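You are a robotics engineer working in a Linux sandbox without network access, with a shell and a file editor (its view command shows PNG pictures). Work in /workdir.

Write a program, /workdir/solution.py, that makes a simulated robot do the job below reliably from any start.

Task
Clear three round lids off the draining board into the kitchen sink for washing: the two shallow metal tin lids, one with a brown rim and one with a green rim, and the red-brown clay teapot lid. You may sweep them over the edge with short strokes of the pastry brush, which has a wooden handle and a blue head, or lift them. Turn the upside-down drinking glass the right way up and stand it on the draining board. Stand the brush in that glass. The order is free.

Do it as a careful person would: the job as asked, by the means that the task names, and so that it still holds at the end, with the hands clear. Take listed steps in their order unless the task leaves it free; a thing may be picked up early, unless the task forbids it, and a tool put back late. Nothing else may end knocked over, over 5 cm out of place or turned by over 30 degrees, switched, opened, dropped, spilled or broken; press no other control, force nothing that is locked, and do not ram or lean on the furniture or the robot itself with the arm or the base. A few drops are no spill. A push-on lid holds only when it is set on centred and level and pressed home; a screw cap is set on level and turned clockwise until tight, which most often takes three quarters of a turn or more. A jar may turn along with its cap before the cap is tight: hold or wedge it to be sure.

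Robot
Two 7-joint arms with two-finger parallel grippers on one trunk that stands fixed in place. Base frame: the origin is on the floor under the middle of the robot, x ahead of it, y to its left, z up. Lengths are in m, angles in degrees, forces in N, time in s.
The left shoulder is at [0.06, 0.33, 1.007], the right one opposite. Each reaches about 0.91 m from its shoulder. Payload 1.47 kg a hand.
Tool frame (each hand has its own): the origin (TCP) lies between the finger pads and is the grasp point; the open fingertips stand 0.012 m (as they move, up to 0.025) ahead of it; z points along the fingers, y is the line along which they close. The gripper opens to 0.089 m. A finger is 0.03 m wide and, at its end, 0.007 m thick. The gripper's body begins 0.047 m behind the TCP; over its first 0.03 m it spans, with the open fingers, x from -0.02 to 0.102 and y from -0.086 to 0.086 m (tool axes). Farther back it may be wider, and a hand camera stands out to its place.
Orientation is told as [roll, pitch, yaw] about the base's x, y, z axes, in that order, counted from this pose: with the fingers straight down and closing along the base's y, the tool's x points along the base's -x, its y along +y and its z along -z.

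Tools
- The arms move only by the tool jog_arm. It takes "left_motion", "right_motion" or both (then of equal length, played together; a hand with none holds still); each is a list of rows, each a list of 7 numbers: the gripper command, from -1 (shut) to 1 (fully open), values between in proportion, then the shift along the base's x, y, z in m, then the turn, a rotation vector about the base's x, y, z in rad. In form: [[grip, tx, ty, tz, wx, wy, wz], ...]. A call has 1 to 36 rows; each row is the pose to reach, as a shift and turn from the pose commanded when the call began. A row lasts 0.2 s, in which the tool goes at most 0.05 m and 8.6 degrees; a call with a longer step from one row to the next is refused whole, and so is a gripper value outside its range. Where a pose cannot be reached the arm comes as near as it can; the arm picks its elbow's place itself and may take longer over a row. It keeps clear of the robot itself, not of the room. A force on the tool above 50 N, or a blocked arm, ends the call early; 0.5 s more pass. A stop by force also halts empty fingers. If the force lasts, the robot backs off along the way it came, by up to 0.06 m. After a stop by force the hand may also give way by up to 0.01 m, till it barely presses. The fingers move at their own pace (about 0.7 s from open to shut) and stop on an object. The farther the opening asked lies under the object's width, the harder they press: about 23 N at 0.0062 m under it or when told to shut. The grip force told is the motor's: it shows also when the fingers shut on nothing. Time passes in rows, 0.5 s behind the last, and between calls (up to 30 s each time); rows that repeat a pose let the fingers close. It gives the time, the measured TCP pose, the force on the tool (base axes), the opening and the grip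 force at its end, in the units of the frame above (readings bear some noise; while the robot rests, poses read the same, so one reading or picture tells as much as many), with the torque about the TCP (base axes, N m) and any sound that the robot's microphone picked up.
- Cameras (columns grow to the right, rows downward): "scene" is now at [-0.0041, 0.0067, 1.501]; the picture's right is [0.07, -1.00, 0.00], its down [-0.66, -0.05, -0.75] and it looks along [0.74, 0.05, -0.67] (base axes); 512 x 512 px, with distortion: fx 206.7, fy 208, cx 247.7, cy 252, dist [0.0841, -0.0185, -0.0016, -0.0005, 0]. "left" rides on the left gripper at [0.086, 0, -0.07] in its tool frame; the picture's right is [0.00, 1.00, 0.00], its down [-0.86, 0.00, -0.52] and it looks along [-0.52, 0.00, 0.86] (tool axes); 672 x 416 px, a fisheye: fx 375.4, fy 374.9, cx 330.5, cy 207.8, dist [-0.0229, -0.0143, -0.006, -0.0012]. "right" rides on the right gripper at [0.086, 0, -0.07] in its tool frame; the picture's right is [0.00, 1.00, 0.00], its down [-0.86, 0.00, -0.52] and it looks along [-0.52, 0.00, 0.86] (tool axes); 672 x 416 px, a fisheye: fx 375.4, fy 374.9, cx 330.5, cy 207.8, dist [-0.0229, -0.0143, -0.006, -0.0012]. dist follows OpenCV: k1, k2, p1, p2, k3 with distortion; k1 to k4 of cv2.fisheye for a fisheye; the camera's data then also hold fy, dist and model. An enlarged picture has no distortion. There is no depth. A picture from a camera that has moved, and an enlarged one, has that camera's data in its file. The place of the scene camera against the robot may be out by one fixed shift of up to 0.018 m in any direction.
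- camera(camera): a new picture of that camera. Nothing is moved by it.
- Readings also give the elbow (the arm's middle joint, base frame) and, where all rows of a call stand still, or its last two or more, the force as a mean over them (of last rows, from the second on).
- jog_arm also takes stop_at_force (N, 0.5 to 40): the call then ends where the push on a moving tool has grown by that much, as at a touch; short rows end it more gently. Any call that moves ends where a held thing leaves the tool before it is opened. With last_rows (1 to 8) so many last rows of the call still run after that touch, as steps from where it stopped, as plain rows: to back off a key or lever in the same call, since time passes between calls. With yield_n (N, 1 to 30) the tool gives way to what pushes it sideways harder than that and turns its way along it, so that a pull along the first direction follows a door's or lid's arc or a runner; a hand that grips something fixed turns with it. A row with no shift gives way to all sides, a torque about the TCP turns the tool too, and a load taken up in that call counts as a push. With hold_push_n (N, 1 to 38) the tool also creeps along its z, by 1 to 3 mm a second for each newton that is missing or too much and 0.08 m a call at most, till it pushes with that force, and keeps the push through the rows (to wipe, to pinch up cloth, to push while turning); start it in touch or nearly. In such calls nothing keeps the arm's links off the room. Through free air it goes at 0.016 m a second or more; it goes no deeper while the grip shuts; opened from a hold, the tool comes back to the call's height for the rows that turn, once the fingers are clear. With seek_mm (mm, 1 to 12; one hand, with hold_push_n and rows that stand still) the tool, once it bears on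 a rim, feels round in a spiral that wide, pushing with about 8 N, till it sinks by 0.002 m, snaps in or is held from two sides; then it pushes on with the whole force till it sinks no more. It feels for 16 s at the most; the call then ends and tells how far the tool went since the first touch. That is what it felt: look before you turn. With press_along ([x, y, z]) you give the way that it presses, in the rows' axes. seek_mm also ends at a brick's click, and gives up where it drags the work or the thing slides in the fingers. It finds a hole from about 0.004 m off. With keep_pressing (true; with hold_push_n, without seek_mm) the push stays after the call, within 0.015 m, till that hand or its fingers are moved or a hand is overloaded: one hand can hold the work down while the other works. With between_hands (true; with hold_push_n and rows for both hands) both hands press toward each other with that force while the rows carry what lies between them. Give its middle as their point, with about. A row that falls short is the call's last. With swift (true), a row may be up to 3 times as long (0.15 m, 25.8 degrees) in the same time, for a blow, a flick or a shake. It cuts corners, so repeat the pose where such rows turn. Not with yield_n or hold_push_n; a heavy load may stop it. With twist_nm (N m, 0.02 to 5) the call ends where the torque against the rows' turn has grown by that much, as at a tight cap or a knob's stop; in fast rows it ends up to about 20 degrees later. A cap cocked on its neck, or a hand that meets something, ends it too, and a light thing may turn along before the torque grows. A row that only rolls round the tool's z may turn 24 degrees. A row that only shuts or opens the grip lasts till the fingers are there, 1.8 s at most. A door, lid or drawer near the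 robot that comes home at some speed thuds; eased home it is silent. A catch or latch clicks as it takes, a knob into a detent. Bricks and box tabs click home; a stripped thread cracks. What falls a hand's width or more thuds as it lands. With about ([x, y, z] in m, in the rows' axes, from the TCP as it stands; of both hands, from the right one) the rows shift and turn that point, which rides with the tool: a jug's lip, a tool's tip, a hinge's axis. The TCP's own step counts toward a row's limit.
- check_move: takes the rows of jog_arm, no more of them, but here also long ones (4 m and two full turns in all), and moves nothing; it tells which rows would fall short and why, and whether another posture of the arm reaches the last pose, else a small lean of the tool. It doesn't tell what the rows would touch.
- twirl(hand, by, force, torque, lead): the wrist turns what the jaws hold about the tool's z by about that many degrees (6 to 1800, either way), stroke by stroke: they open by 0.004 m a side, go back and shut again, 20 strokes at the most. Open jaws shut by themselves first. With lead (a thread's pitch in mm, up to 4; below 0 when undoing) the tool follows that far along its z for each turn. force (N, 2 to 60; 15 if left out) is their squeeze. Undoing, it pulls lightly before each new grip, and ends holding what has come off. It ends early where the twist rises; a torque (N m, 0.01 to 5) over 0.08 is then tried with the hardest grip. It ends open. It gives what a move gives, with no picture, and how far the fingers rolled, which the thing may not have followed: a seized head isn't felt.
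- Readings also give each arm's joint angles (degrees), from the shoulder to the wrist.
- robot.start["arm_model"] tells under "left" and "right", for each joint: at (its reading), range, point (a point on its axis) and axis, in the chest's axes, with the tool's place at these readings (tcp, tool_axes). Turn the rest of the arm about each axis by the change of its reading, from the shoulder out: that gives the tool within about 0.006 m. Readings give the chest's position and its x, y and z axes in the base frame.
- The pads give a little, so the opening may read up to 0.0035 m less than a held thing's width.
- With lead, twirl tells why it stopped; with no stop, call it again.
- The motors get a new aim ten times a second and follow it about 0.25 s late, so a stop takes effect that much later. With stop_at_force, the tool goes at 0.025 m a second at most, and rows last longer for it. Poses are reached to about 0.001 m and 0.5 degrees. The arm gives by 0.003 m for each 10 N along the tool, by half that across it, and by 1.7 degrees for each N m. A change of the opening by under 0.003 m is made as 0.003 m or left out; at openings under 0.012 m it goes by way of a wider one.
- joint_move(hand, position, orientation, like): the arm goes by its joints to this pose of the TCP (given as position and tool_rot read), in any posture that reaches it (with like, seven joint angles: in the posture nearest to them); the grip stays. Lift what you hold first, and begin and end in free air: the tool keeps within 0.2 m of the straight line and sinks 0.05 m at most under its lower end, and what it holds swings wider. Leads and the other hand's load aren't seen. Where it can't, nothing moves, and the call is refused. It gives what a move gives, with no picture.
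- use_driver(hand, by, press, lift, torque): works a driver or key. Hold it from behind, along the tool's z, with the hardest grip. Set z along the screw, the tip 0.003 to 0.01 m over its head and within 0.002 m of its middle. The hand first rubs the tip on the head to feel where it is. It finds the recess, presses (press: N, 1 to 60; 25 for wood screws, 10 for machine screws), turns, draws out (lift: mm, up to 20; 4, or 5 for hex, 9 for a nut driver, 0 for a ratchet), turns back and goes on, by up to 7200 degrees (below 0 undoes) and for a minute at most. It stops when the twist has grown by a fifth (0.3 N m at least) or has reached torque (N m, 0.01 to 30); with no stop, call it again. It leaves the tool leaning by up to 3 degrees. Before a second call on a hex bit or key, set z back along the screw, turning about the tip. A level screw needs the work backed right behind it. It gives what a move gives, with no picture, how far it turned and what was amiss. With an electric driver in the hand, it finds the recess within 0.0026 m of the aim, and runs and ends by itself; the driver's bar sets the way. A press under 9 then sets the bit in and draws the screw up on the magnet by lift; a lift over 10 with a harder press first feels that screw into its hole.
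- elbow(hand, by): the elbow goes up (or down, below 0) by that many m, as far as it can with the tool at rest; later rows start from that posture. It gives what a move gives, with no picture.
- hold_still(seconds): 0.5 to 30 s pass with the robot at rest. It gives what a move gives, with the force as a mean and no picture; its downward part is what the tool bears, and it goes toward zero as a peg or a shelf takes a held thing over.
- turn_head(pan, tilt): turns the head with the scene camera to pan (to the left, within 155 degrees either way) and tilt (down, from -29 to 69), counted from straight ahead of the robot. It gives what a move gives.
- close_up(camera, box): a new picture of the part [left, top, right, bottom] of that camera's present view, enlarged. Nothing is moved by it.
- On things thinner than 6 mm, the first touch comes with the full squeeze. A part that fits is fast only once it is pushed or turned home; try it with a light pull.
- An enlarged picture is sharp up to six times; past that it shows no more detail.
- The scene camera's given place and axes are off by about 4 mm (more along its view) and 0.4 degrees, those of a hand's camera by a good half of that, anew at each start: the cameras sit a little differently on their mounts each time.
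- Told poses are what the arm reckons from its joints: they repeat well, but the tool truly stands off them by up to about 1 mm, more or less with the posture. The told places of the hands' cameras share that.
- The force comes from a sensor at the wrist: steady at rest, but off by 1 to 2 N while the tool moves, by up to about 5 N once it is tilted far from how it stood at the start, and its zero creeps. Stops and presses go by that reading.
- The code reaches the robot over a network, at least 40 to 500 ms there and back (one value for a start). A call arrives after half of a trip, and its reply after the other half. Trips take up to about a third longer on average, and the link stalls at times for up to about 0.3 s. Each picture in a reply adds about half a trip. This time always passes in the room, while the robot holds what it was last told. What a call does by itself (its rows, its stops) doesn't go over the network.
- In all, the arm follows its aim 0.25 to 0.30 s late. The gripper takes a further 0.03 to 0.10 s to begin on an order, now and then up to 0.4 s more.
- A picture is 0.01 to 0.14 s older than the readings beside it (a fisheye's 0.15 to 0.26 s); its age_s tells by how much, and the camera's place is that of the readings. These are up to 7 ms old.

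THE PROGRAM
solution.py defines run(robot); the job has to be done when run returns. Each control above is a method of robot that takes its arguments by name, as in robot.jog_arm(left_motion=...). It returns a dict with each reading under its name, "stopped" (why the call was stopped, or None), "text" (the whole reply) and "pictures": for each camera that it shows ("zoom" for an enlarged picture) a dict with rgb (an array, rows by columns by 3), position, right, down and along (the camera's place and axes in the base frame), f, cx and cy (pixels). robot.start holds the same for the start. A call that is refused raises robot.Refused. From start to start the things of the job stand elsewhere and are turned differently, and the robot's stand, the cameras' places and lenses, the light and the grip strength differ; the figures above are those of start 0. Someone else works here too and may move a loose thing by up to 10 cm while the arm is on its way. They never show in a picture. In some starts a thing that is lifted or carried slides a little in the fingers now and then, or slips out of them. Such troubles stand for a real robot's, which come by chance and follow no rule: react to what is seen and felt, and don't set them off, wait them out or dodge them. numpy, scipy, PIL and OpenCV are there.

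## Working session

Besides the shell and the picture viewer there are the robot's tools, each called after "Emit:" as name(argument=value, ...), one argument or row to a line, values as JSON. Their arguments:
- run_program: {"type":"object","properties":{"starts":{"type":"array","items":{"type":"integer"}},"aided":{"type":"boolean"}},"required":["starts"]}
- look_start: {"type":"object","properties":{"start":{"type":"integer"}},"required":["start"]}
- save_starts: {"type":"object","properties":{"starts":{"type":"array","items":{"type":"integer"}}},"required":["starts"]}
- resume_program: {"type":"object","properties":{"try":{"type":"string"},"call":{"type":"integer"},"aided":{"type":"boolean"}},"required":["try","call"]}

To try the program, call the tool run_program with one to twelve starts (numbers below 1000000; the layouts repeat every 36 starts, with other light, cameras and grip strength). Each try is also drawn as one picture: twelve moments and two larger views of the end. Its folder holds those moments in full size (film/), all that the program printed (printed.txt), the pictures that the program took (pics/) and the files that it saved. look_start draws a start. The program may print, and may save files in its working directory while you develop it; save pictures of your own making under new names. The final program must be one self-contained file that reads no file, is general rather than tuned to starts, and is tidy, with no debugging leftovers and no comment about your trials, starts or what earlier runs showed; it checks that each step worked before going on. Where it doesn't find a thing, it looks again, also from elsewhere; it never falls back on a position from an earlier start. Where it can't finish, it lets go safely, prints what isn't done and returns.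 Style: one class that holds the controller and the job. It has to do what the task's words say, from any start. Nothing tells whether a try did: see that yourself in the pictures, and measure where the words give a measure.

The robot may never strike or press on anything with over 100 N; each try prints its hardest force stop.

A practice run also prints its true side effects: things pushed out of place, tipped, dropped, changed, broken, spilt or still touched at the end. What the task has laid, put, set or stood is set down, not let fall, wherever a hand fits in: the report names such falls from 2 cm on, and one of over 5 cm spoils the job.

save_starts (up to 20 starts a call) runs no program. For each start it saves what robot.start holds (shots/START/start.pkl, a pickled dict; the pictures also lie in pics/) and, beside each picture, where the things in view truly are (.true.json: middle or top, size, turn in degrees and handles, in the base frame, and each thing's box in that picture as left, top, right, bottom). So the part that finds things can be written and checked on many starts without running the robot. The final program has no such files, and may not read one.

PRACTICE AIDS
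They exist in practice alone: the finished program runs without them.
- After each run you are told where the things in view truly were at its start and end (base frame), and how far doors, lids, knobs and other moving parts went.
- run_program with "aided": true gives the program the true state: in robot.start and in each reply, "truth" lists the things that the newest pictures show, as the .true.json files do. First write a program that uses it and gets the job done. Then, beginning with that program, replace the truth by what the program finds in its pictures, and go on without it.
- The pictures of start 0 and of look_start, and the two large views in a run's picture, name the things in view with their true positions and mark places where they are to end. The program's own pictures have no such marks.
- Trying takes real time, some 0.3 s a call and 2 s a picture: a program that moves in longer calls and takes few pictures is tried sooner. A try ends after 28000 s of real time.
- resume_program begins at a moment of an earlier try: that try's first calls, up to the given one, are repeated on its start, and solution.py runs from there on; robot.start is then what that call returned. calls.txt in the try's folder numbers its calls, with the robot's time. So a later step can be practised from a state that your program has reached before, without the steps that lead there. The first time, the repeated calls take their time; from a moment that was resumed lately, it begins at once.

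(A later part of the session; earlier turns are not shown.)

Emit:
run_program(
  starts=[36,37,38,39,40,41,42,43,44,45,46,47],
)

```text
start 36: the program ran to its end; ended at 266 s after 111 calls; force stops 0; side effects: none; picture: runs/012_start36/film.png
truly, at the start (base frame, m): coffee bean tin lid middle [0.581, -0.021, 0.858], turned 58.0 degrees; kitchen sink middle [0.775, -0.37, 0.746], turned -90.0 degrees; ground coffee tin lid middle [0.576, 0.103, 0.858], turned -11.0 degrees; teapot lid middle [0.728, 0.042, 0.867], turned 120.0 degrees; drinking glass middle [0.83, 0.155, 0.902], turned -90.0 degrees; draining board top [0.66, 0.03, 0.852], turned -90.0 degrees; pastry brush middle [0.609, 0.285, 0.857], turned 158.0 degrees
truly, at the end (base frame, m): coffee bean tin lid middle [0.727, -0.49, 0.689], turned 9.0 degrees; kitchen sink middle [0.775, -0.37, 0.746], turned -90.0 degrees; ground coffee tin lid middle [0.727, -0.374, 0.689], turned -60.0 degrees; teapot lid middle [0.727, -0.258, 0.698], turned 97.0 degrees; drinking glass middle [0.66, 0.031, 0.902], turned 114.0 degrees; draining board top [0.66, 0.03, 0.852], turned -90.0 degrees; pastry brush middle [0.673, 0.001, 0.955], turned 113.0 degrees; kettle lid middle [0.658, 0.719, 0.905], turned to -0.0 degrees (shut 0.0, open 82.0); gas stove knob middle [0.59, 0.412, 0.736], turned to 0.0 degrees (shut 0.0, open 150.0); frying pan middle [0.71, 0.495, 0.843], turned 170.0 degrees
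truly, parts that move: kettle lid turns from 0 (shut) to 82 (open) degrees: -0 at the start, -0 to -0 on the way, -0 at the end; gas stove knob turns from 0 (shut) to 150 (open) degrees: 0 at the start, 0 to 0 on the way, 0 at the end; sink unit cutlery drawer slides from 0 (shut) to 389 (open) mm: 0 at the start, 0 to 0 on the way, 0 at the end; cold water tap turns from 0 (shut) to 120 (open) degrees: 0 at the start, 0 to 0 on the way, 0 at the end; microwave door turns from 0 (shut) to 95 (open) degrees: 0 at the start, 0 to 0 on the way, 0 at the end; hot water tap turns from 0 (shut) to 120 (open) degrees: 0 at the start, 0 to 0 on the way, 0 at the end; sink unit cupboard right door turns from 0 (shut) to 100 (open) degrees: 0 at the start, 0 to 0 on the way, 0 at the end; sink unit cupboard left door turns from 0 (shut) to 100 (open) degrees: 0 at the start, 0 to 0 on the way, 0 at the end
Done: the lids are in the sink and the brush stands in the upright glass.

start 37: the program ran to its end; ended at 272 s after 120 calls; force stops 0; side effects: none; picture: runs/012_start37/film.png
truly, at the start (base frame, m): coffee bean tin lid middle [0.581, 0.033, 0.858], turned 128.0 degrees; kitchen sink middle [0.775, -0.32, 0.746], turned -90.0 degrees; ground coffee tin lid middle [0.583, 0.16, 0.858], turned -105.0 degrees; teapot lid middle [0.725, 0.009, 0.867], turned -117.0 degrees; drinking glass middle [0.83, 0.205, 0.902], turned -90.0 degrees; draining board top [0.66, 0.08, 0.852], turned -90.0 degrees; pastry brush middle [0.718, 0.239, 0.858], turned -68.0 degrees
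truly, at the end (base frame, m): coffee bean tin lid middle [0.724, -0.44, 0.689], turned 88.0 degrees; kitchen sink middle [0.775, -0.32, 0.746], turned -90.0 degrees; ground coffee tin lid middle [0.723, -0.208, 0.689], turned -135.0 degrees; teapot lid middle [0.724, -0.323, 0.698], turned -144.0 degrees; drinking glass middle [0.629, 0.039, 0.902], turned 123.0 degrees; draining board top [0.66, 0.08, 0.852], turned -90.0 degrees; pastry brush middle [0.643, 0.009, 0.956], turned 113.0 degrees; gas stove knob middle [0.59, 0.462, 0.736], turned to 0.0 degrees (shut 0.0, open 150.0); kettle lid middle [0.658, 0.769, 0.905], turned to -0.0 degrees (shut 0.0, open 82.0); frying pan middle [0.71, 0.545, 0.843], turned 170.0 degrees
truly, parts that move: gas stove knob turns from 0 (shut) to 150 (open) degrees: 0 at the start, 0 to 0 on the way, 0 at the end; kettle lid turns from 0 (shut) to 82 (open) degrees: -0 at the start, -0 to -0 on the way, -0 at the end; sink unit cutlery drawer slides from 0 (shut) to 389 (open) mm: 0 at the start, 0 to 0 on the way, 0 at the end; cold water tap turns from 0 (shut) to 120 (open) degrees: 0 at the start, 0 to 0 on the way, 0 at the end; microwave door turns from 0 (shut) to 95 (open) degrees: 0 at the start, 0 to 0 on the way, 0 at the end; hot water tap turns from 0 (shut) to 120 (open) degrees: 0 at the start, 0 to 0 on the way, 0 at the end; sink unit cupboard right door turns from 0 (shut) to 100 (open) degrees: 0 at the start, 0 to 0 on the way, 0 at the end; sink unit cupboard left door turns from 0 (shut) to 100 (open) degrees: 0 at the start, 0 to 0 on the way, 0 at the end
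Starting again from a new look: the fingers met something above the tin lid.
Done: the lids are in the sink and the brush stands in the upright glass.

start 38: the program ran to its end; ended at 236 s after 113 calls; force stops 0; side effects: none; picture: runs/012_start38/film.png
truly, at the start (base frame, m): coffee bean tin lid middle [0.563, -0.007, 0.858], turned 39.0 degrees; kitchen sink middle [0.775, -0.32, 0.746], turned -90.0 degrees; ground coffee tin lid middle [0.564, 0.142, 0.858], turned -169.0 degrees; teapot lid middle [0.706, 0.021, 0.867], turned -69.0 degrees; drinking glass middle [0.83, 0.205, 0.902], turned -90.0 degrees; draining board top [0.66, 0.08, 0.852], turned -90.0 degrees; pastry brush middle [0.605, 0.299, 0.857], turned -179.0 degrees
truly, at the end (base frame, m): coffee bean tin lid middle [0.727, -0.435, 0.689], turned -3.0 degrees; kitchen sink middle [0.775, -0.32, 0.746], turned -90.0 degrees; ground coffee tin lid middle [0.727, -0.321, 0.689], turned 149.0 degrees; teapot lid middle [0.729, -0.204, 0.698], turned -87.0 degrees; drinking glass middle [0.66, 0.083, 0.902], turned 128.0 degrees; draining board top [0.66, 0.08, 0.852], turned -90.0 degrees; pastry brush middle [0.677, 0.053, 0.96], turned 114.0 degrees; gas stove knob middle [0.59, 0.462, 0.736], turned to 0.0 degrees (shut 0.0, open 150.0); kettle lid middle [0.658, 0.769, 0.905], turned to -0.0 degrees (shut 0.0, open 82.0); frying pan middle [0.71, 0.545, 0.843], turned 170.0 degrees
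truly, parts that move: gas stove knob turns from 0 (shut) to 150 (open) degrees: 0 at the start, 0 to 0 on the way, 0 at the end; kettle lid turns from 0 (shut) to 82 (open) degrees: -0 at the start, -0 to -0 on the way, -0 at the end; sink unit cutlery drawer slides from 0 (shut) to 389 (open) mm: 0 at the start, 0 to 0 on the way, 0 at the end; sink unit cupboard left door turns from 0 (shut) to 100 (open) degrees: 0 at the start, 0 to 0 on the way, 0 at the end; cold water tap turns from 0 (shut) to 120 (open) degrees: 0 at the start, 0 to 0 on the way, 0 at the end; microwave door turns from 0 (shut) to 95 (open) degrees: 0 at the start, 0 to 0 on the way, 0 at the end; hot water tap turns from 0 (shut) to 120 (open) degrees: 0 at the start, 0 to 0 on the way, 0 at the end; sink unit cupboard right door turns from 0 (shut) to 100 (open) degrees: 0 at the start, 0 to 0 on the way, 0 at the end
Done: the lids are in the sink and the brush stands in the upright glass.

start 39: the program ran to its end; ended at 347 s after 163 calls; force stops 0; side effects: none; picture: runs/012_start39/film.png
truly, at the start (base frame, m): coffee bean tin lid middle [0.642, 0.027, 0.858], turned -157.0 degrees; kitchen sink middle [0.775, -0.32, 0.746], turned -90.0 degrees; ground coffee tin lid middle [0.715, 0.188, 0.858], turned -72.0 degrees; teapot lid middle [0.767, 0.049, 0.867], turned -84.0 degrees; drinking glass middle [0.83, 0.205, 0.902], turned -90.0 degrees; draining board top [0.66, 0.08, 0.852], turned -90.0 degrees; pastry brush middle [0.775, 0.331, 0.857], turned -164.0 degrees
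truly, at the end (base frame, m): coffee bean tin lid middle [0.721, -0.438, 0.689], turned 160.0 degrees; kitchen sink middle [0.775, -0.32, 0.746], turned -90.0 degrees; ground coffee tin lid middle [0.721, -0.207, 0.689], turned -108.0 degrees; teapot lid middle [0.722, -0.322, 0.698], turned -123.0 degrees; drinking glass middle [0.655, 0.083, 0.902], turned 128.0 degrees; draining board top [0.66, 0.08, 0.852], turned -90.0 degrees; pastry brush middle [0.667, 0.05, 0.962], turned 111.0 degrees; gas stove knob middle [0.59, 0.462, 0.736], turned to 0.0 degrees (shut 0.0, open 150.0); frying pan middle [0.71, 0.545, 0.843], turned 170.0 degrees; kettle lid middle [0.658, 0.769, 0.905], turned to -0.0 degrees (shut 0.0, open 82.0)
truly, parts that move: gas stove knob turns from 0 (shut) to 150 (open) degrees: 0 at the start, 0 to 0 on the way, 0 at the end; kettle lid turns from 0 (shut) to 82 (open) degrees: -0 at the start, -0 to -0 on the way, -0 at the end; sink unit cutlery drawer slides from 0 (shut) to 389 (open) mm: 0 at the start, 0 to 0 on the way, 0 at the end; cold water tap turns from 0 (shut) to 120 (open) degrees: 0 at the start, 0 to 0 on the way, 0 at the end; microwave door turns from 0 (shut) to 95 (open) degrees: 0 at the start, 0 to 0 on the way, 0 at the end; sink unit cupboard right door turns from 0 (shut) to 100 (open) degrees: 0 at the start, 0 to 0 on the way, 0 at the end; hot water tap turns from 0 (shut) to 120 (open) degrees: 0 at the start, 0 to 0 on the way, 0 at the end; sink unit cupboard left door turns from 0 (shut) to 100 (open) degrees: 0 at the start, 0 to 0 on the way, 0 at the end
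Done: the lids are in the sink and the brush stands in the upright glass.

start 40: the program ran to its end; ended at 233 s after 114 calls; force stops 0; side effects: none; picture: runs/012_start40/film.png
truly, at the start (base frame, m): coffee bean tin lid middle [0.574, 0.038, 0.858], turned 134.0 degrees; kitchen sink middle [0.775, -0.32, 0.746], turned -90.0 degrees; ground coffee tin lid middle [0.621, 0.172, 0.858], turned 119.0 degrees; teapot lid middle [0.757, 0.001, 0.867], turned 76.0 degrees; drinking glass middle [0.83, 0.205, 0.902], turned -90.0 degrees; draining board top [0.66, 0.08, 0.852], turned -90.0 degrees; pastry brush middle [0.609, 0.317, 0.858], turned 177.0 degrees
truly, at the end (base frame, m): coffee bean tin lid middle [0.724, -0.436, 0.689], turned 93.0 degrees; kitchen sink middle [0.775, -0.32, 0.746], turned -90.0 degrees; ground coffee tin lid middle [0.721, -0.208, 0.689], turned 93.0 degrees; teapot lid middle [0.722, -0.325, 0.698], turned 97.0 degrees; drinking glass middle [0.703, 0.123, 0.902], turned 130.0 degrees; draining board top [0.66, 0.08, 0.852], turned -90.0 degrees; pastry brush middle [0.719, 0.094, 0.957], turned 114.0 degrees; gas stove knob middle [0.59, 0.462, 0.736], turned to 0.0 degrees (shut 0.0, open 150.0); kettle lid middle [0.658, 0.769, 0.905], turned to -0.0 degrees (shut 0.0, open 82.0); frying pan middle [0.71, 0.545, 0.843], turned 170.0 degrees
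truly, parts that move: gas stove knob turns from 0 (shut) to 150 (open) degrees: 0 at the start, 0 to 0 on the way, 0 at the end; kettle lid turns from 0 (shut) to 82 (open) degrees: -0 at the start, -0 to -0 on the way, -0 at the end; sink unit cutlery drawer slides from 0 (shut) to 389 (open) mm: 0 at the start, 0 to 0 on the way, 0 at the end; cold water tap turns from 0 (shut) to 120 (open) degrees: 0 at the start, 0 to 0 on the way, 0 at the end; microwave door turns from 0 (shut) to 95 (open) degrees: 0 at the start, 0 to 0 on the way, 0 at the end; hot water tap turns from 0 (shut) to 120 (open) degrees: 0 at the start, 0 to 0 on the way, 0 at the end; sink unit cupboard right door turns from 0 (shut) to 100 (open) degrees: 0 at the start, 0 to 0 on the way, 0 at the end; sink unit cupboard left door turns from 0 (shut) to 100 (open) degrees: 0 at the start, 0 to 0 on the way, 0 at the end
Done: the lids are in the sink and the brush stands in the upright glass.

start 41: the program ran to its end; ended at 341 s after 142 calls; force stops 0; side effects: none; picture: runs/012_start41/film.png
truly, at the start (base frame, m): coffee bean tin lid middle [0.588, 0.049, 0.858], turned -161.0 degrees; kitchen sink middle [0.775, -0.27, 0.746], turned -90.0 degrees; ground coffee tin lid middle [0.623, 0.223, 0.858], turned 47.0 degrees; teapot lid middle [0.759, 0.059, 0.867], turned -13.0 degrees; drinking glass middle [0.83, 0.255, 0.902], turned -90.0 degrees; draining board top [0.66, 0.13, 0.852], turned -90.0 degrees; pastry brush middle [0.605, 0.331, 0.857], turned 6.0 degrees
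truly, at the end (base frame, m): coffee bean tin lid middle [0.721, -0.388, 0.689], turned 152.0 degrees; kitchen sink middle [0.775, -0.27, 0.746], turned -90.0 degrees; ground coffee tin lid middle [0.718, -0.159, 0.689], turned 22.0 degrees; teapot lid middle [0.719, -0.276, 0.698], turned -2.0 degrees; drinking glass middle [0.65, 0.139, 0.888], turned 121.0 degrees; draining board top [0.66, 0.13, 0.852], turned -90.0 degrees; pastry brush middle [0.605, 0.331, 0.857], turned 6.0 degrees; microwave door middle [0.631, -0.822, 1.046], turned to 0.0 degrees (shut 0.0, open 95.0); gas stove knob middle [0.59, 0.512, 0.736], turned to 0.0 degrees (shut 0.0, open 150.0)
truly, parts that move: gas stove knob turns from 0 (shut) to 150 (open) degrees: 0 at the start, 0 to 0 on the way, 0 at the end; microwave door turns from 0 (shut) to 95 (open) degrees: 0 at the start, 0 to 0 on the way, 0 at the end; sink unit cutlery drawer slides from 0 (shut) to 389 (open) mm: 0 at the start, 0 to 0 on the way, 0 at the end; sink unit cupboard left door turns from 0 (shut) to 100 (open) degrees: 0 at the start, 0 to 0 on the way, 0 at the end; cold water tap turns from 0 (shut) to 120 (open) degrees: 0 at the start, 0 to 0 on the way, 0 at the end; hot water tap turns from 0 (shut) to 120 (open) degrees: 0 at the start, 0 to 0 on the way, 0 at the end; sink unit cupboard right door turns from 0 (shut) to 100 (open) degrees: 0 at the start, 0 to 0 on the way, 0 at the end; gas cock turns from 0 (shut) to 90 (open) degrees: 0 at the start, 0 to 0 on the way, 0 at the end
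Starting again from a new look: the tin lid does not stay in one place.
Not done: a glass was not found; the brush is not in the glass.

start 42: the program ran to its end; ended at 309 s after 145 calls; force stops 0; side effects: none; picture: runs/012_start42/film.png
truly, at the start (base frame, m): coffee bean tin lid middle [0.564, -0.007, 0.858], turned -77.0 degrees; kitchen sink middle [0.775, -0.32, 0.746], turned -90.0 degrees; ground coffee tin lid middle [0.56, 0.153, 0.858], turned -109.0 degrees; teapot lid middle [0.683, 0.012, 0.867], turned 30.0 degrees; drinking glass middle [0.83, 0.205, 0.902], turned -90.0 degrees; draining board top [0.66, 0.08, 0.852], turned -90.0 degrees; pastry brush middle [0.661, 0.199, 0.858], turned 81.0 degrees
truly, at the end (base frame, m): coffee bean tin lid middle [0.727, -0.439, 0.689], turned -122.0 degrees; kitchen sink middle [0.775, -0.32, 0.746], turned -90.0 degrees; ground coffee tin lid middle [0.727, -0.207, 0.689], turned -148.0 degrees; teapot lid middle [0.725, -0.325, 0.698], turned 47.0 degrees; drinking glass middle [0.684, 0.04, 0.902], turned 116.0 degrees; draining board top [0.66, 0.08, 0.852], turned -90.0 degrees; pastry brush middle [0.661, 0.199, 0.858], turned 81.0 degrees; gas stove knob middle [0.59, 0.462, 0.736], turned to 0.0 degrees (shut 0.0, open 150.0); kettle lid middle [0.658, 0.769, 0.905], turned to -0.0 degrees (shut 0.0, open 82.0); frying pan middle [0.71, 0.545, 0.843], turned 170.0 degrees
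truly, parts that move: gas stove knob turns from 0 (shut) to 150 (open) degrees: 0 at the start, 0 to 0 on the way, 0 at the end; kettle lid turns from 0 (shut) to 82 (open) degrees: -0 at the start, -0 to -0 on the way, -0 at the end; sink unit cutlery drawer slides from 0 (shut) to 389 (open) mm: 0 at the start, 0 to 0 on the way, 0 at the end; sink unit cupboard left door turns from 0 (shut) to 100 (open) degrees: 0 at the start, 0 to 0 on the way, 0 at the end; cold water tap turns from 0 (shut) to 120 (open) degrees: 0 at the start, 0 to 0 on the way, 0 at the end; microwave door turns from 0 (shut) to 95 (open) degrees: 0 at the start, 0 to 0 on the way, 0 at the end; hot water tap turns from 0 (shut) to 120 (open) degrees: 0 at the start, 0 to 0 on the way, 0 at the end; sink unit cupboard right door turns from 0 (shut) to 100 (open) degrees: 0 at the start, 0 to 0 on the way, 0 at the end
Starting again from a new look: the tin lid is not seen from close by.
Starting again from a new look: the brush is not seen from close by.
Starting again from a new look: the brush is not seen from close by.
Starting again from a new look: the brush is not seen from close by.
Starting again from a new look: the brush is not seen from close by.
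Starting again from a new look: the brush is not seen from close by.
Starting again from a new look: the brush is not seen from close by.
Starting again from a new look: the brush is not seen from close by.
Starting again from a new look: the brush is not seen from close by.
Not done: the brush is not in the glass.

start 43: the program ran to its end; ended at 414 s after 192 calls; force stops 0; side effects: none; picture: runs/012_start43/film.png
truly, at the start (base frame, m): coffee bean tin lid middle [0.616, 0.043, 0.858], turned -74.0 degrees; kitchen sink middle [0.775, -0.27, 0.746], turned -90.0 degrees; ground coffee tin lid middle [0.703, 0.239, 0.858], turned 31.0 degrees; teapot lid middle [0.584, 0.188, 0.867], turned -170.0 degrees; drinking glass middle [0.83, 0.255, 0.902], turned -90.0 degrees; draining board top [0.66, 0.13, 0.852], turned -90.0 degrees; pastry brush middle [0.605, 0.362, 0.858], turned 171.0 degrees
truly, at the end (base frame, m): coffee bean tin lid middle [0.725, -0.387, 0.689], turned -118.0 degrees; kitchen sink middle [0.775, -0.27, 0.746], turned -90.0 degrees; ground coffee tin lid middle [0.723, -0.156, 0.689], turned -13.0 degrees; teapot lid middle [0.721, -0.271, 0.698], turned 150.0 degrees; drinking glass middle [0.645, 0.11, 0.888], turned 132.0 degrees; draining board top [0.66, 0.13, 0.852], turned -90.0 degrees; pastry brush middle [0.605, 0.362, 0.858], turned 171.0 degrees; microwave door middle [0.631, -0.822, 1.046], turned to 0.0 degrees (shut 0.0, open 95.0); gas stove knob middle [0.59, 0.512, 0.736], turned to 0.0 degrees (shut 0.0, open 150.0)
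truly, parts that move: gas stove knob turns from 0 (shut) to 150 (open) degrees: 0 at the start, 0 to 0 on the way, 0 at the end; microwave door turns from 0 (shut) to 95 (open) degrees: 0 at the start, 0 to 0 on the way, 0 at the end; sink unit cutlery drawer slides from 0 (shut) to 389 (open) mm: 0 at the start, 0 to 0 on the way, 0 at the end; cold water tap turns from 0 (shut) to 120 (open) degrees: 0 at the start, 0 to 0 on the way, 0 at the end; hot water tap turns from 0 (shut) to 120 (open) degrees: 0 at the start, 0 to 0 on the way, 0 at the end; sink unit cupboard right door turns from 0 (shut) to 100 (open) degrees: 0 at the start, 0 to 0 on the way, 0 at the end; sink unit cupboard left door turns from 0 (shut) to 100 (open) degrees: 0 at the start, 0 to 0 on the way, 0 at the end; gas cock turns from 0 (shut) to 90 (open) degrees: 0 at the start, 0 to 0 on the way, 0 at the end
Starting again from a new look: the glass is not seen from close by.
Starting again from a new look: the glass is not seen from close by.
Starting again from a new look: the glass is not seen from close by.
Starting again from a new look: the glass is not seen from close by.
Starting again from a new look: the glass is not seen from close by.
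Not done: a glass was not found; the brush is not in the glass.

start 44: the program ran to its end; ended at 286 s after 135 calls; force stops 0; side effects: none; picture: runs/012_start44/film.png
truly, at the start (base frame, m): coffee bean tin lid middle [0.558, 0.023, 0.858], turned 177.0 degrees; kitchen sink middle [0.775, -0.32, 0.746], turned -90.0 degrees; ground coffee tin lid middle [0.556, 0.163, 0.858], turned 177.0 degrees; teapot lid middle [0.733, 0.034, 0.867], turned 156.0 degrees; drinking glass middle [0.83, 0.205, 0.902], turned -90.0 degrees; draining board top [0.66, 0.08, 0.852], turned -90.0 degrees; pastry brush middle [0.723, 0.222, 0.858], turned 77.0 degrees
truly, at the end (base frame, m): coffee bean tin lid middle [0.725, -0.436, 0.689], turned 128.0 degrees; kitchen sink middle [0.775, -0.32, 0.746], turned -90.0 degrees; ground coffee tin lid middle [0.725, -0.321, 0.689], turned 128.0 degrees; teapot lid middle [0.722, -0.205, 0.698], turned 138.0 degrees; drinking glass middle [0.631, 0.044, 0.902], turned 125.0 degrees; draining board top [0.66, 0.08, 0.852], turned -90.0 degrees; pastry brush middle [0.646, 0.014, 0.956], turned 113.0 degrees; gas stove knob middle [0.59, 0.462, 0.736], turned to 0.0 degrees (shut 0.0, open 150.0); kettle lid middle [0.658, 0.769, 0.905], turned to -0.0 degrees (shut 0.0, open 82.0); frying pan middle [0.71, 0.545, 0.843], turned 170.0 degrees
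truly, parts that move: gas stove knob turns from 0 (shut) to 150 (open) degrees: 0 at the start, 0 to 0 on the way, 0 at the end; kettle lid turns from 0 (shut) to 82 (open) degrees: -0 at the start, -0 to -0 on the way, -0 at the end; sink unit cutlery drawer slides from 0 (shut) to 389 (open) mm: 0 at the start, 0 to 0 on the way, 0 at the end; cold water tap turns from 0 (shut) to 120 (open) degrees: 0 at the start, 0 to 0 on the way, 0 at the end; microwave door turns from 0 (shut) to 95 (open) degrees: 0 at the start, 0 to 0 on the way, 0 at the end; hot water tap turns from 0 (shut) to 120 (open) degrees: 0 at the start, 0 to 0 on the way, 0 at the end; sink unit cupboard right door turns from 0 (shut) to 100 (open) degrees: 0 at the start, 0 to 0 on the way, 0 at the end; sink unit cupboard left door turns from 0 (shut) to 100 (open) degrees: 0 at the start, 0 to 0 on the way, 0 at the end
Starting again from a new look: the fingers met something above the tin lid.
Done: the lids are in the sink and the brush stands in the upright glass.

start 45: the program ran to its end; ended at 357 s after 159 calls; force stops 0; side effects: none; picture: runs/012_start45/film.png
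truly, at the start (base frame, m): coffee bean tin lid middle [0.565, 0.005, 0.858], turned -176.0 degrees; kitchen sink middle [0.775, -0.32, 0.746], turned -90.0 degrees; ground coffee tin lid middle [0.667, 0.171, 0.858], turned 159.0 degrees; teapot lid middle [0.755, -0.003, 0.867], turned -41.0 degrees; drinking glass middle [0.83, 0.205, 0.902], turned -90.0 degrees; draining board top [0.66, 0.08, 0.852], turned -90.0 degrees; pastry brush middle [0.638, 0.291, 0.858], turned -1.0 degrees
truly, at the end (base frame, m): coffee bean tin lid middle [0.722, -0.433, 0.689], turned 135.0 degrees; kitchen sink middle [0.775, -0.32, 0.746], turned -90.0 degrees; ground coffee tin lid middle [0.721, -0.201, 0.689], turned 115.0 degrees; teapot lid middle [0.721, -0.319, 0.698], turned -20.0 degrees; drinking glass middle [0.655, 0.084, 0.902], turned 124.0 degrees; draining board top [0.66, 0.08, 0.852], turned -90.0 degrees; pastry brush middle [0.666, 0.052, 0.963], turned 109.0 degrees; gas stove knob middle [0.59, 0.462, 0.736], turned to 0.0 degrees (shut 0.0, open 150.0); kettle lid middle [0.658, 0.769, 0.905], turned to -0.0 degrees (shut 0.0, open 82.0); frying pan middle [0.71, 0.545, 0.843], turned 170.0 degrees
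truly, parts that move: gas stove knob turns from 0 (shut) to 150 (open) degrees: 0 at the start, 0 to 0 on the way, 0 at the end; kettle lid turns from 0 (shut) to 82 (open) degrees: -0 at the start, -0 to -0 on the way, -0 at the end; sink unit cutlery drawer slides from 0 (shut) to 389 (open) mm: 0 at the start, 0 to 0 on the way, 0 at the end; sink unit cupboard left door turns from 0 (shut) to 100 (open) degrees: 0 at the start, 0 to 0 on the way, 0 at the end; cold water tap turns from 0 (shut) to 120 (open) degrees: 0 at the start, 0 to 0 on the way, 0 at the end; microwave door turns from 0 (shut) to 95 (open) degrees: 0 at the start, 0 to 0 on the way, 0 at the end; hot water tap turns from 0 (shut) to 120 (open) degrees: 0 at the start, 0 to 0 on the way, 0 at the end; sink unit cupboard right door turns from 0 (shut) to 100 (open) degrees: 0 at the start, 0 to 0 on the way, 0 at the end
Starting again from a new look: the brush's head is not seen under the hand.
Done: the lids are in the sink and the brush stands in the upright glass.

start 46: the program ran to its end; ended at 233 s after 112 calls; force stops 0; side effects: none; picture: runs/012_start46/film.png
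truly, at the start (base frame, m): coffee bean tin lid middle [0.566, 0.02, 0.858], turned -99.0 degrees; kitchen sink middle [0.775, -0.32, 0.746], turned -90.0 degrees; ground coffee tin lid middle [0.688, 0.126, 0.858], turned 30.0 degrees; teapot lid middle [0.708, -0.012, 0.867], turned 146.0 degrees; drinking glass middle [0.83, 0.205, 0.902], turned -90.0 degrees; draining board top [0.66, 0.08, 0.852], turned -90.0 degrees; pastry brush middle [0.595, 0.334, 0.857], turned -168.0 degrees
truly, at the end (base frame, m): coffee bean tin lid middle [0.719, -0.436, 0.689], turned -148.0 degrees; kitchen sink middle [0.775, -0.32, 0.746], turned -90.0 degrees; ground coffee tin lid middle [0.702, -0.209, 0.689], turned 33.0 degrees; teapot lid middle [0.72, -0.32, 0.698], turned 165.0 degrees; drinking glass middle [0.67, 0.097, 0.902], turned 128.0 degrees; draining board top [0.66, 0.08, 0.852], turned -90.0 degrees; pastry brush middle [0.686, 0.065, 0.962], turned 109.0 degrees; gas stove knob middle [0.59, 0.462, 0.736], turned to 0.0 degrees (shut 0.0, open 150.0); kettle lid middle [0.658, 0.769, 0.905], turned to -0.0 degrees (shut 0.0, open 82.0); frying pan middle [0.71, 0.545, 0.843], turned 170.0 degrees
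truly, parts that move: gas stove knob turns from 0 (shut) to 150 (open) degrees: 0 at the start, 0 to 0 on the way, 0 at the end; kettle lid turns from 0 (shut) to 82 (open) degrees: -0 at the start, -0 to -0 on the way, -0 at the end; sink unit cutlery drawer slides from 0 (shut) to 389 (open) mm: 0 at the start, 0 to 0 on the way, 0 at the end; sink unit cupboard left door turns from 0 (shut) to 100 (open) degrees: 0 at the start, 0 to 0 on the way, 0 at the end; cold water tap turns from 0 (shut) to 120 (open) degrees: 0 at the start, 0 to 0 on the way, 0 at the end; microwave door turns from 0 (shut) to 95 (open) degrees: 0 at the start, 0 to 0 on the way, 0 at the end; hot water tap turns from 0 (shut) to 120 (open) degrees: 0 at the start, 0 to 0 on the way, 0 at the end; sink unit cupboard right door turns from 0 (shut) to 100 (open) degrees: 0 at the start, 0 to 0 on the way, 0 at the end
Done: the lids are in the sink and the brush stands in the upright glass.

start 47: the program ran to its end; ended at 307 s after 142 calls; force stops 0; side effects: none; picture: runs/012_start47/film.png
truly, at the start (base frame, m): coffee bean tin lid middle [0.574, -0.009, 0.858], turned 28.0 degrees; kitchen sink middle [0.775, -0.32, 0.746], turned -90.0 degrees; ground coffee tin lid middle [0.554, 0.177, 0.858], turned 176.0 degrees; teapot lid middle [0.7, -0.01, 0.867], turned 1.0 degrees; drinking glass middle [0.83, 0.205, 0.902], turned -90.0 degrees; draining board top [0.66, 0.08, 0.852], turned -90.0 degrees; pastry brush middle [0.693, 0.195, 0.858], turned 127.0 degrees
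truly, at the end (base frame, m): coffee bean tin lid middle [0.727, -0.438, 0.689], turned -15.0 degrees; kitchen sink middle [0.775, -0.32, 0.746], turned -90.0 degrees; ground coffee tin lid middle [0.71, -0.197, 0.689], turned 125.0 degrees; teapot lid middle [0.727, -0.323, 0.698], turned 20.0 degrees; drinking glass middle [0.655, 0.039, 0.902], turned 124.0 degrees; draining board top [0.66, 0.08, 0.852], turned -90.0 degrees; pastry brush middle [0.67, 0.009, 0.956], turned 115.0 degrees; gas stove knob middle [0.59, 0.462, 0.736], turned to 0.0 degrees (shut 0.0, open 150.0); kettle lid middle [0.658, 0.769, 0.905], turned to -0.0 degrees (shut 0.0, open 82.0); frying pan middle [0.71, 0.545, 0.843], turned 170.0 degrees
truly, parts that move: gas stove knob turns from 0 (shut) to 150 (open) degrees: 0 at the start, 0 to 0 on the way, 0 at the end; kettle lid turns from 0 (shut) to 82 (open) degrees: -0 at the start, -0 to -0 on the way, -0 at the end; sink unit cutlery drawer slides from 0 (shut) to 389 (open) mm: 0 at the start, 0 to 0 on the way, 0 at the end; sink unit cupboard left door turns from 0 (shut) to 100 (open) degrees: 0 at the start, 0 to 0 on the way, 0 at the end; cold water tap turns from 0 (shut) to 120 (open) degrees: 0 at the start, 0 to 0 on the way, 0 at the end; microwave door turns from 0 (shut) to 95 (open) degrees: 0 at the start, 0 to 0 on the way, 0 at the end; hot water tap turns from 0 (shut) to 120 (open) degrees: 0 at the start, 0 to 0 on the way, 0 at the end; sink unit cupboard right door turns from 0 (shut) to 100 (open) degrees: 0 at the start, 0 to 0 on the way, 0 at the end
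Starting again from a new look: the tin lid is not seen from close by.
Starting again from a new look: the tin lid is not seen from close by.
Done: the lids are in the sink and the brush stands in the upright glass.
```

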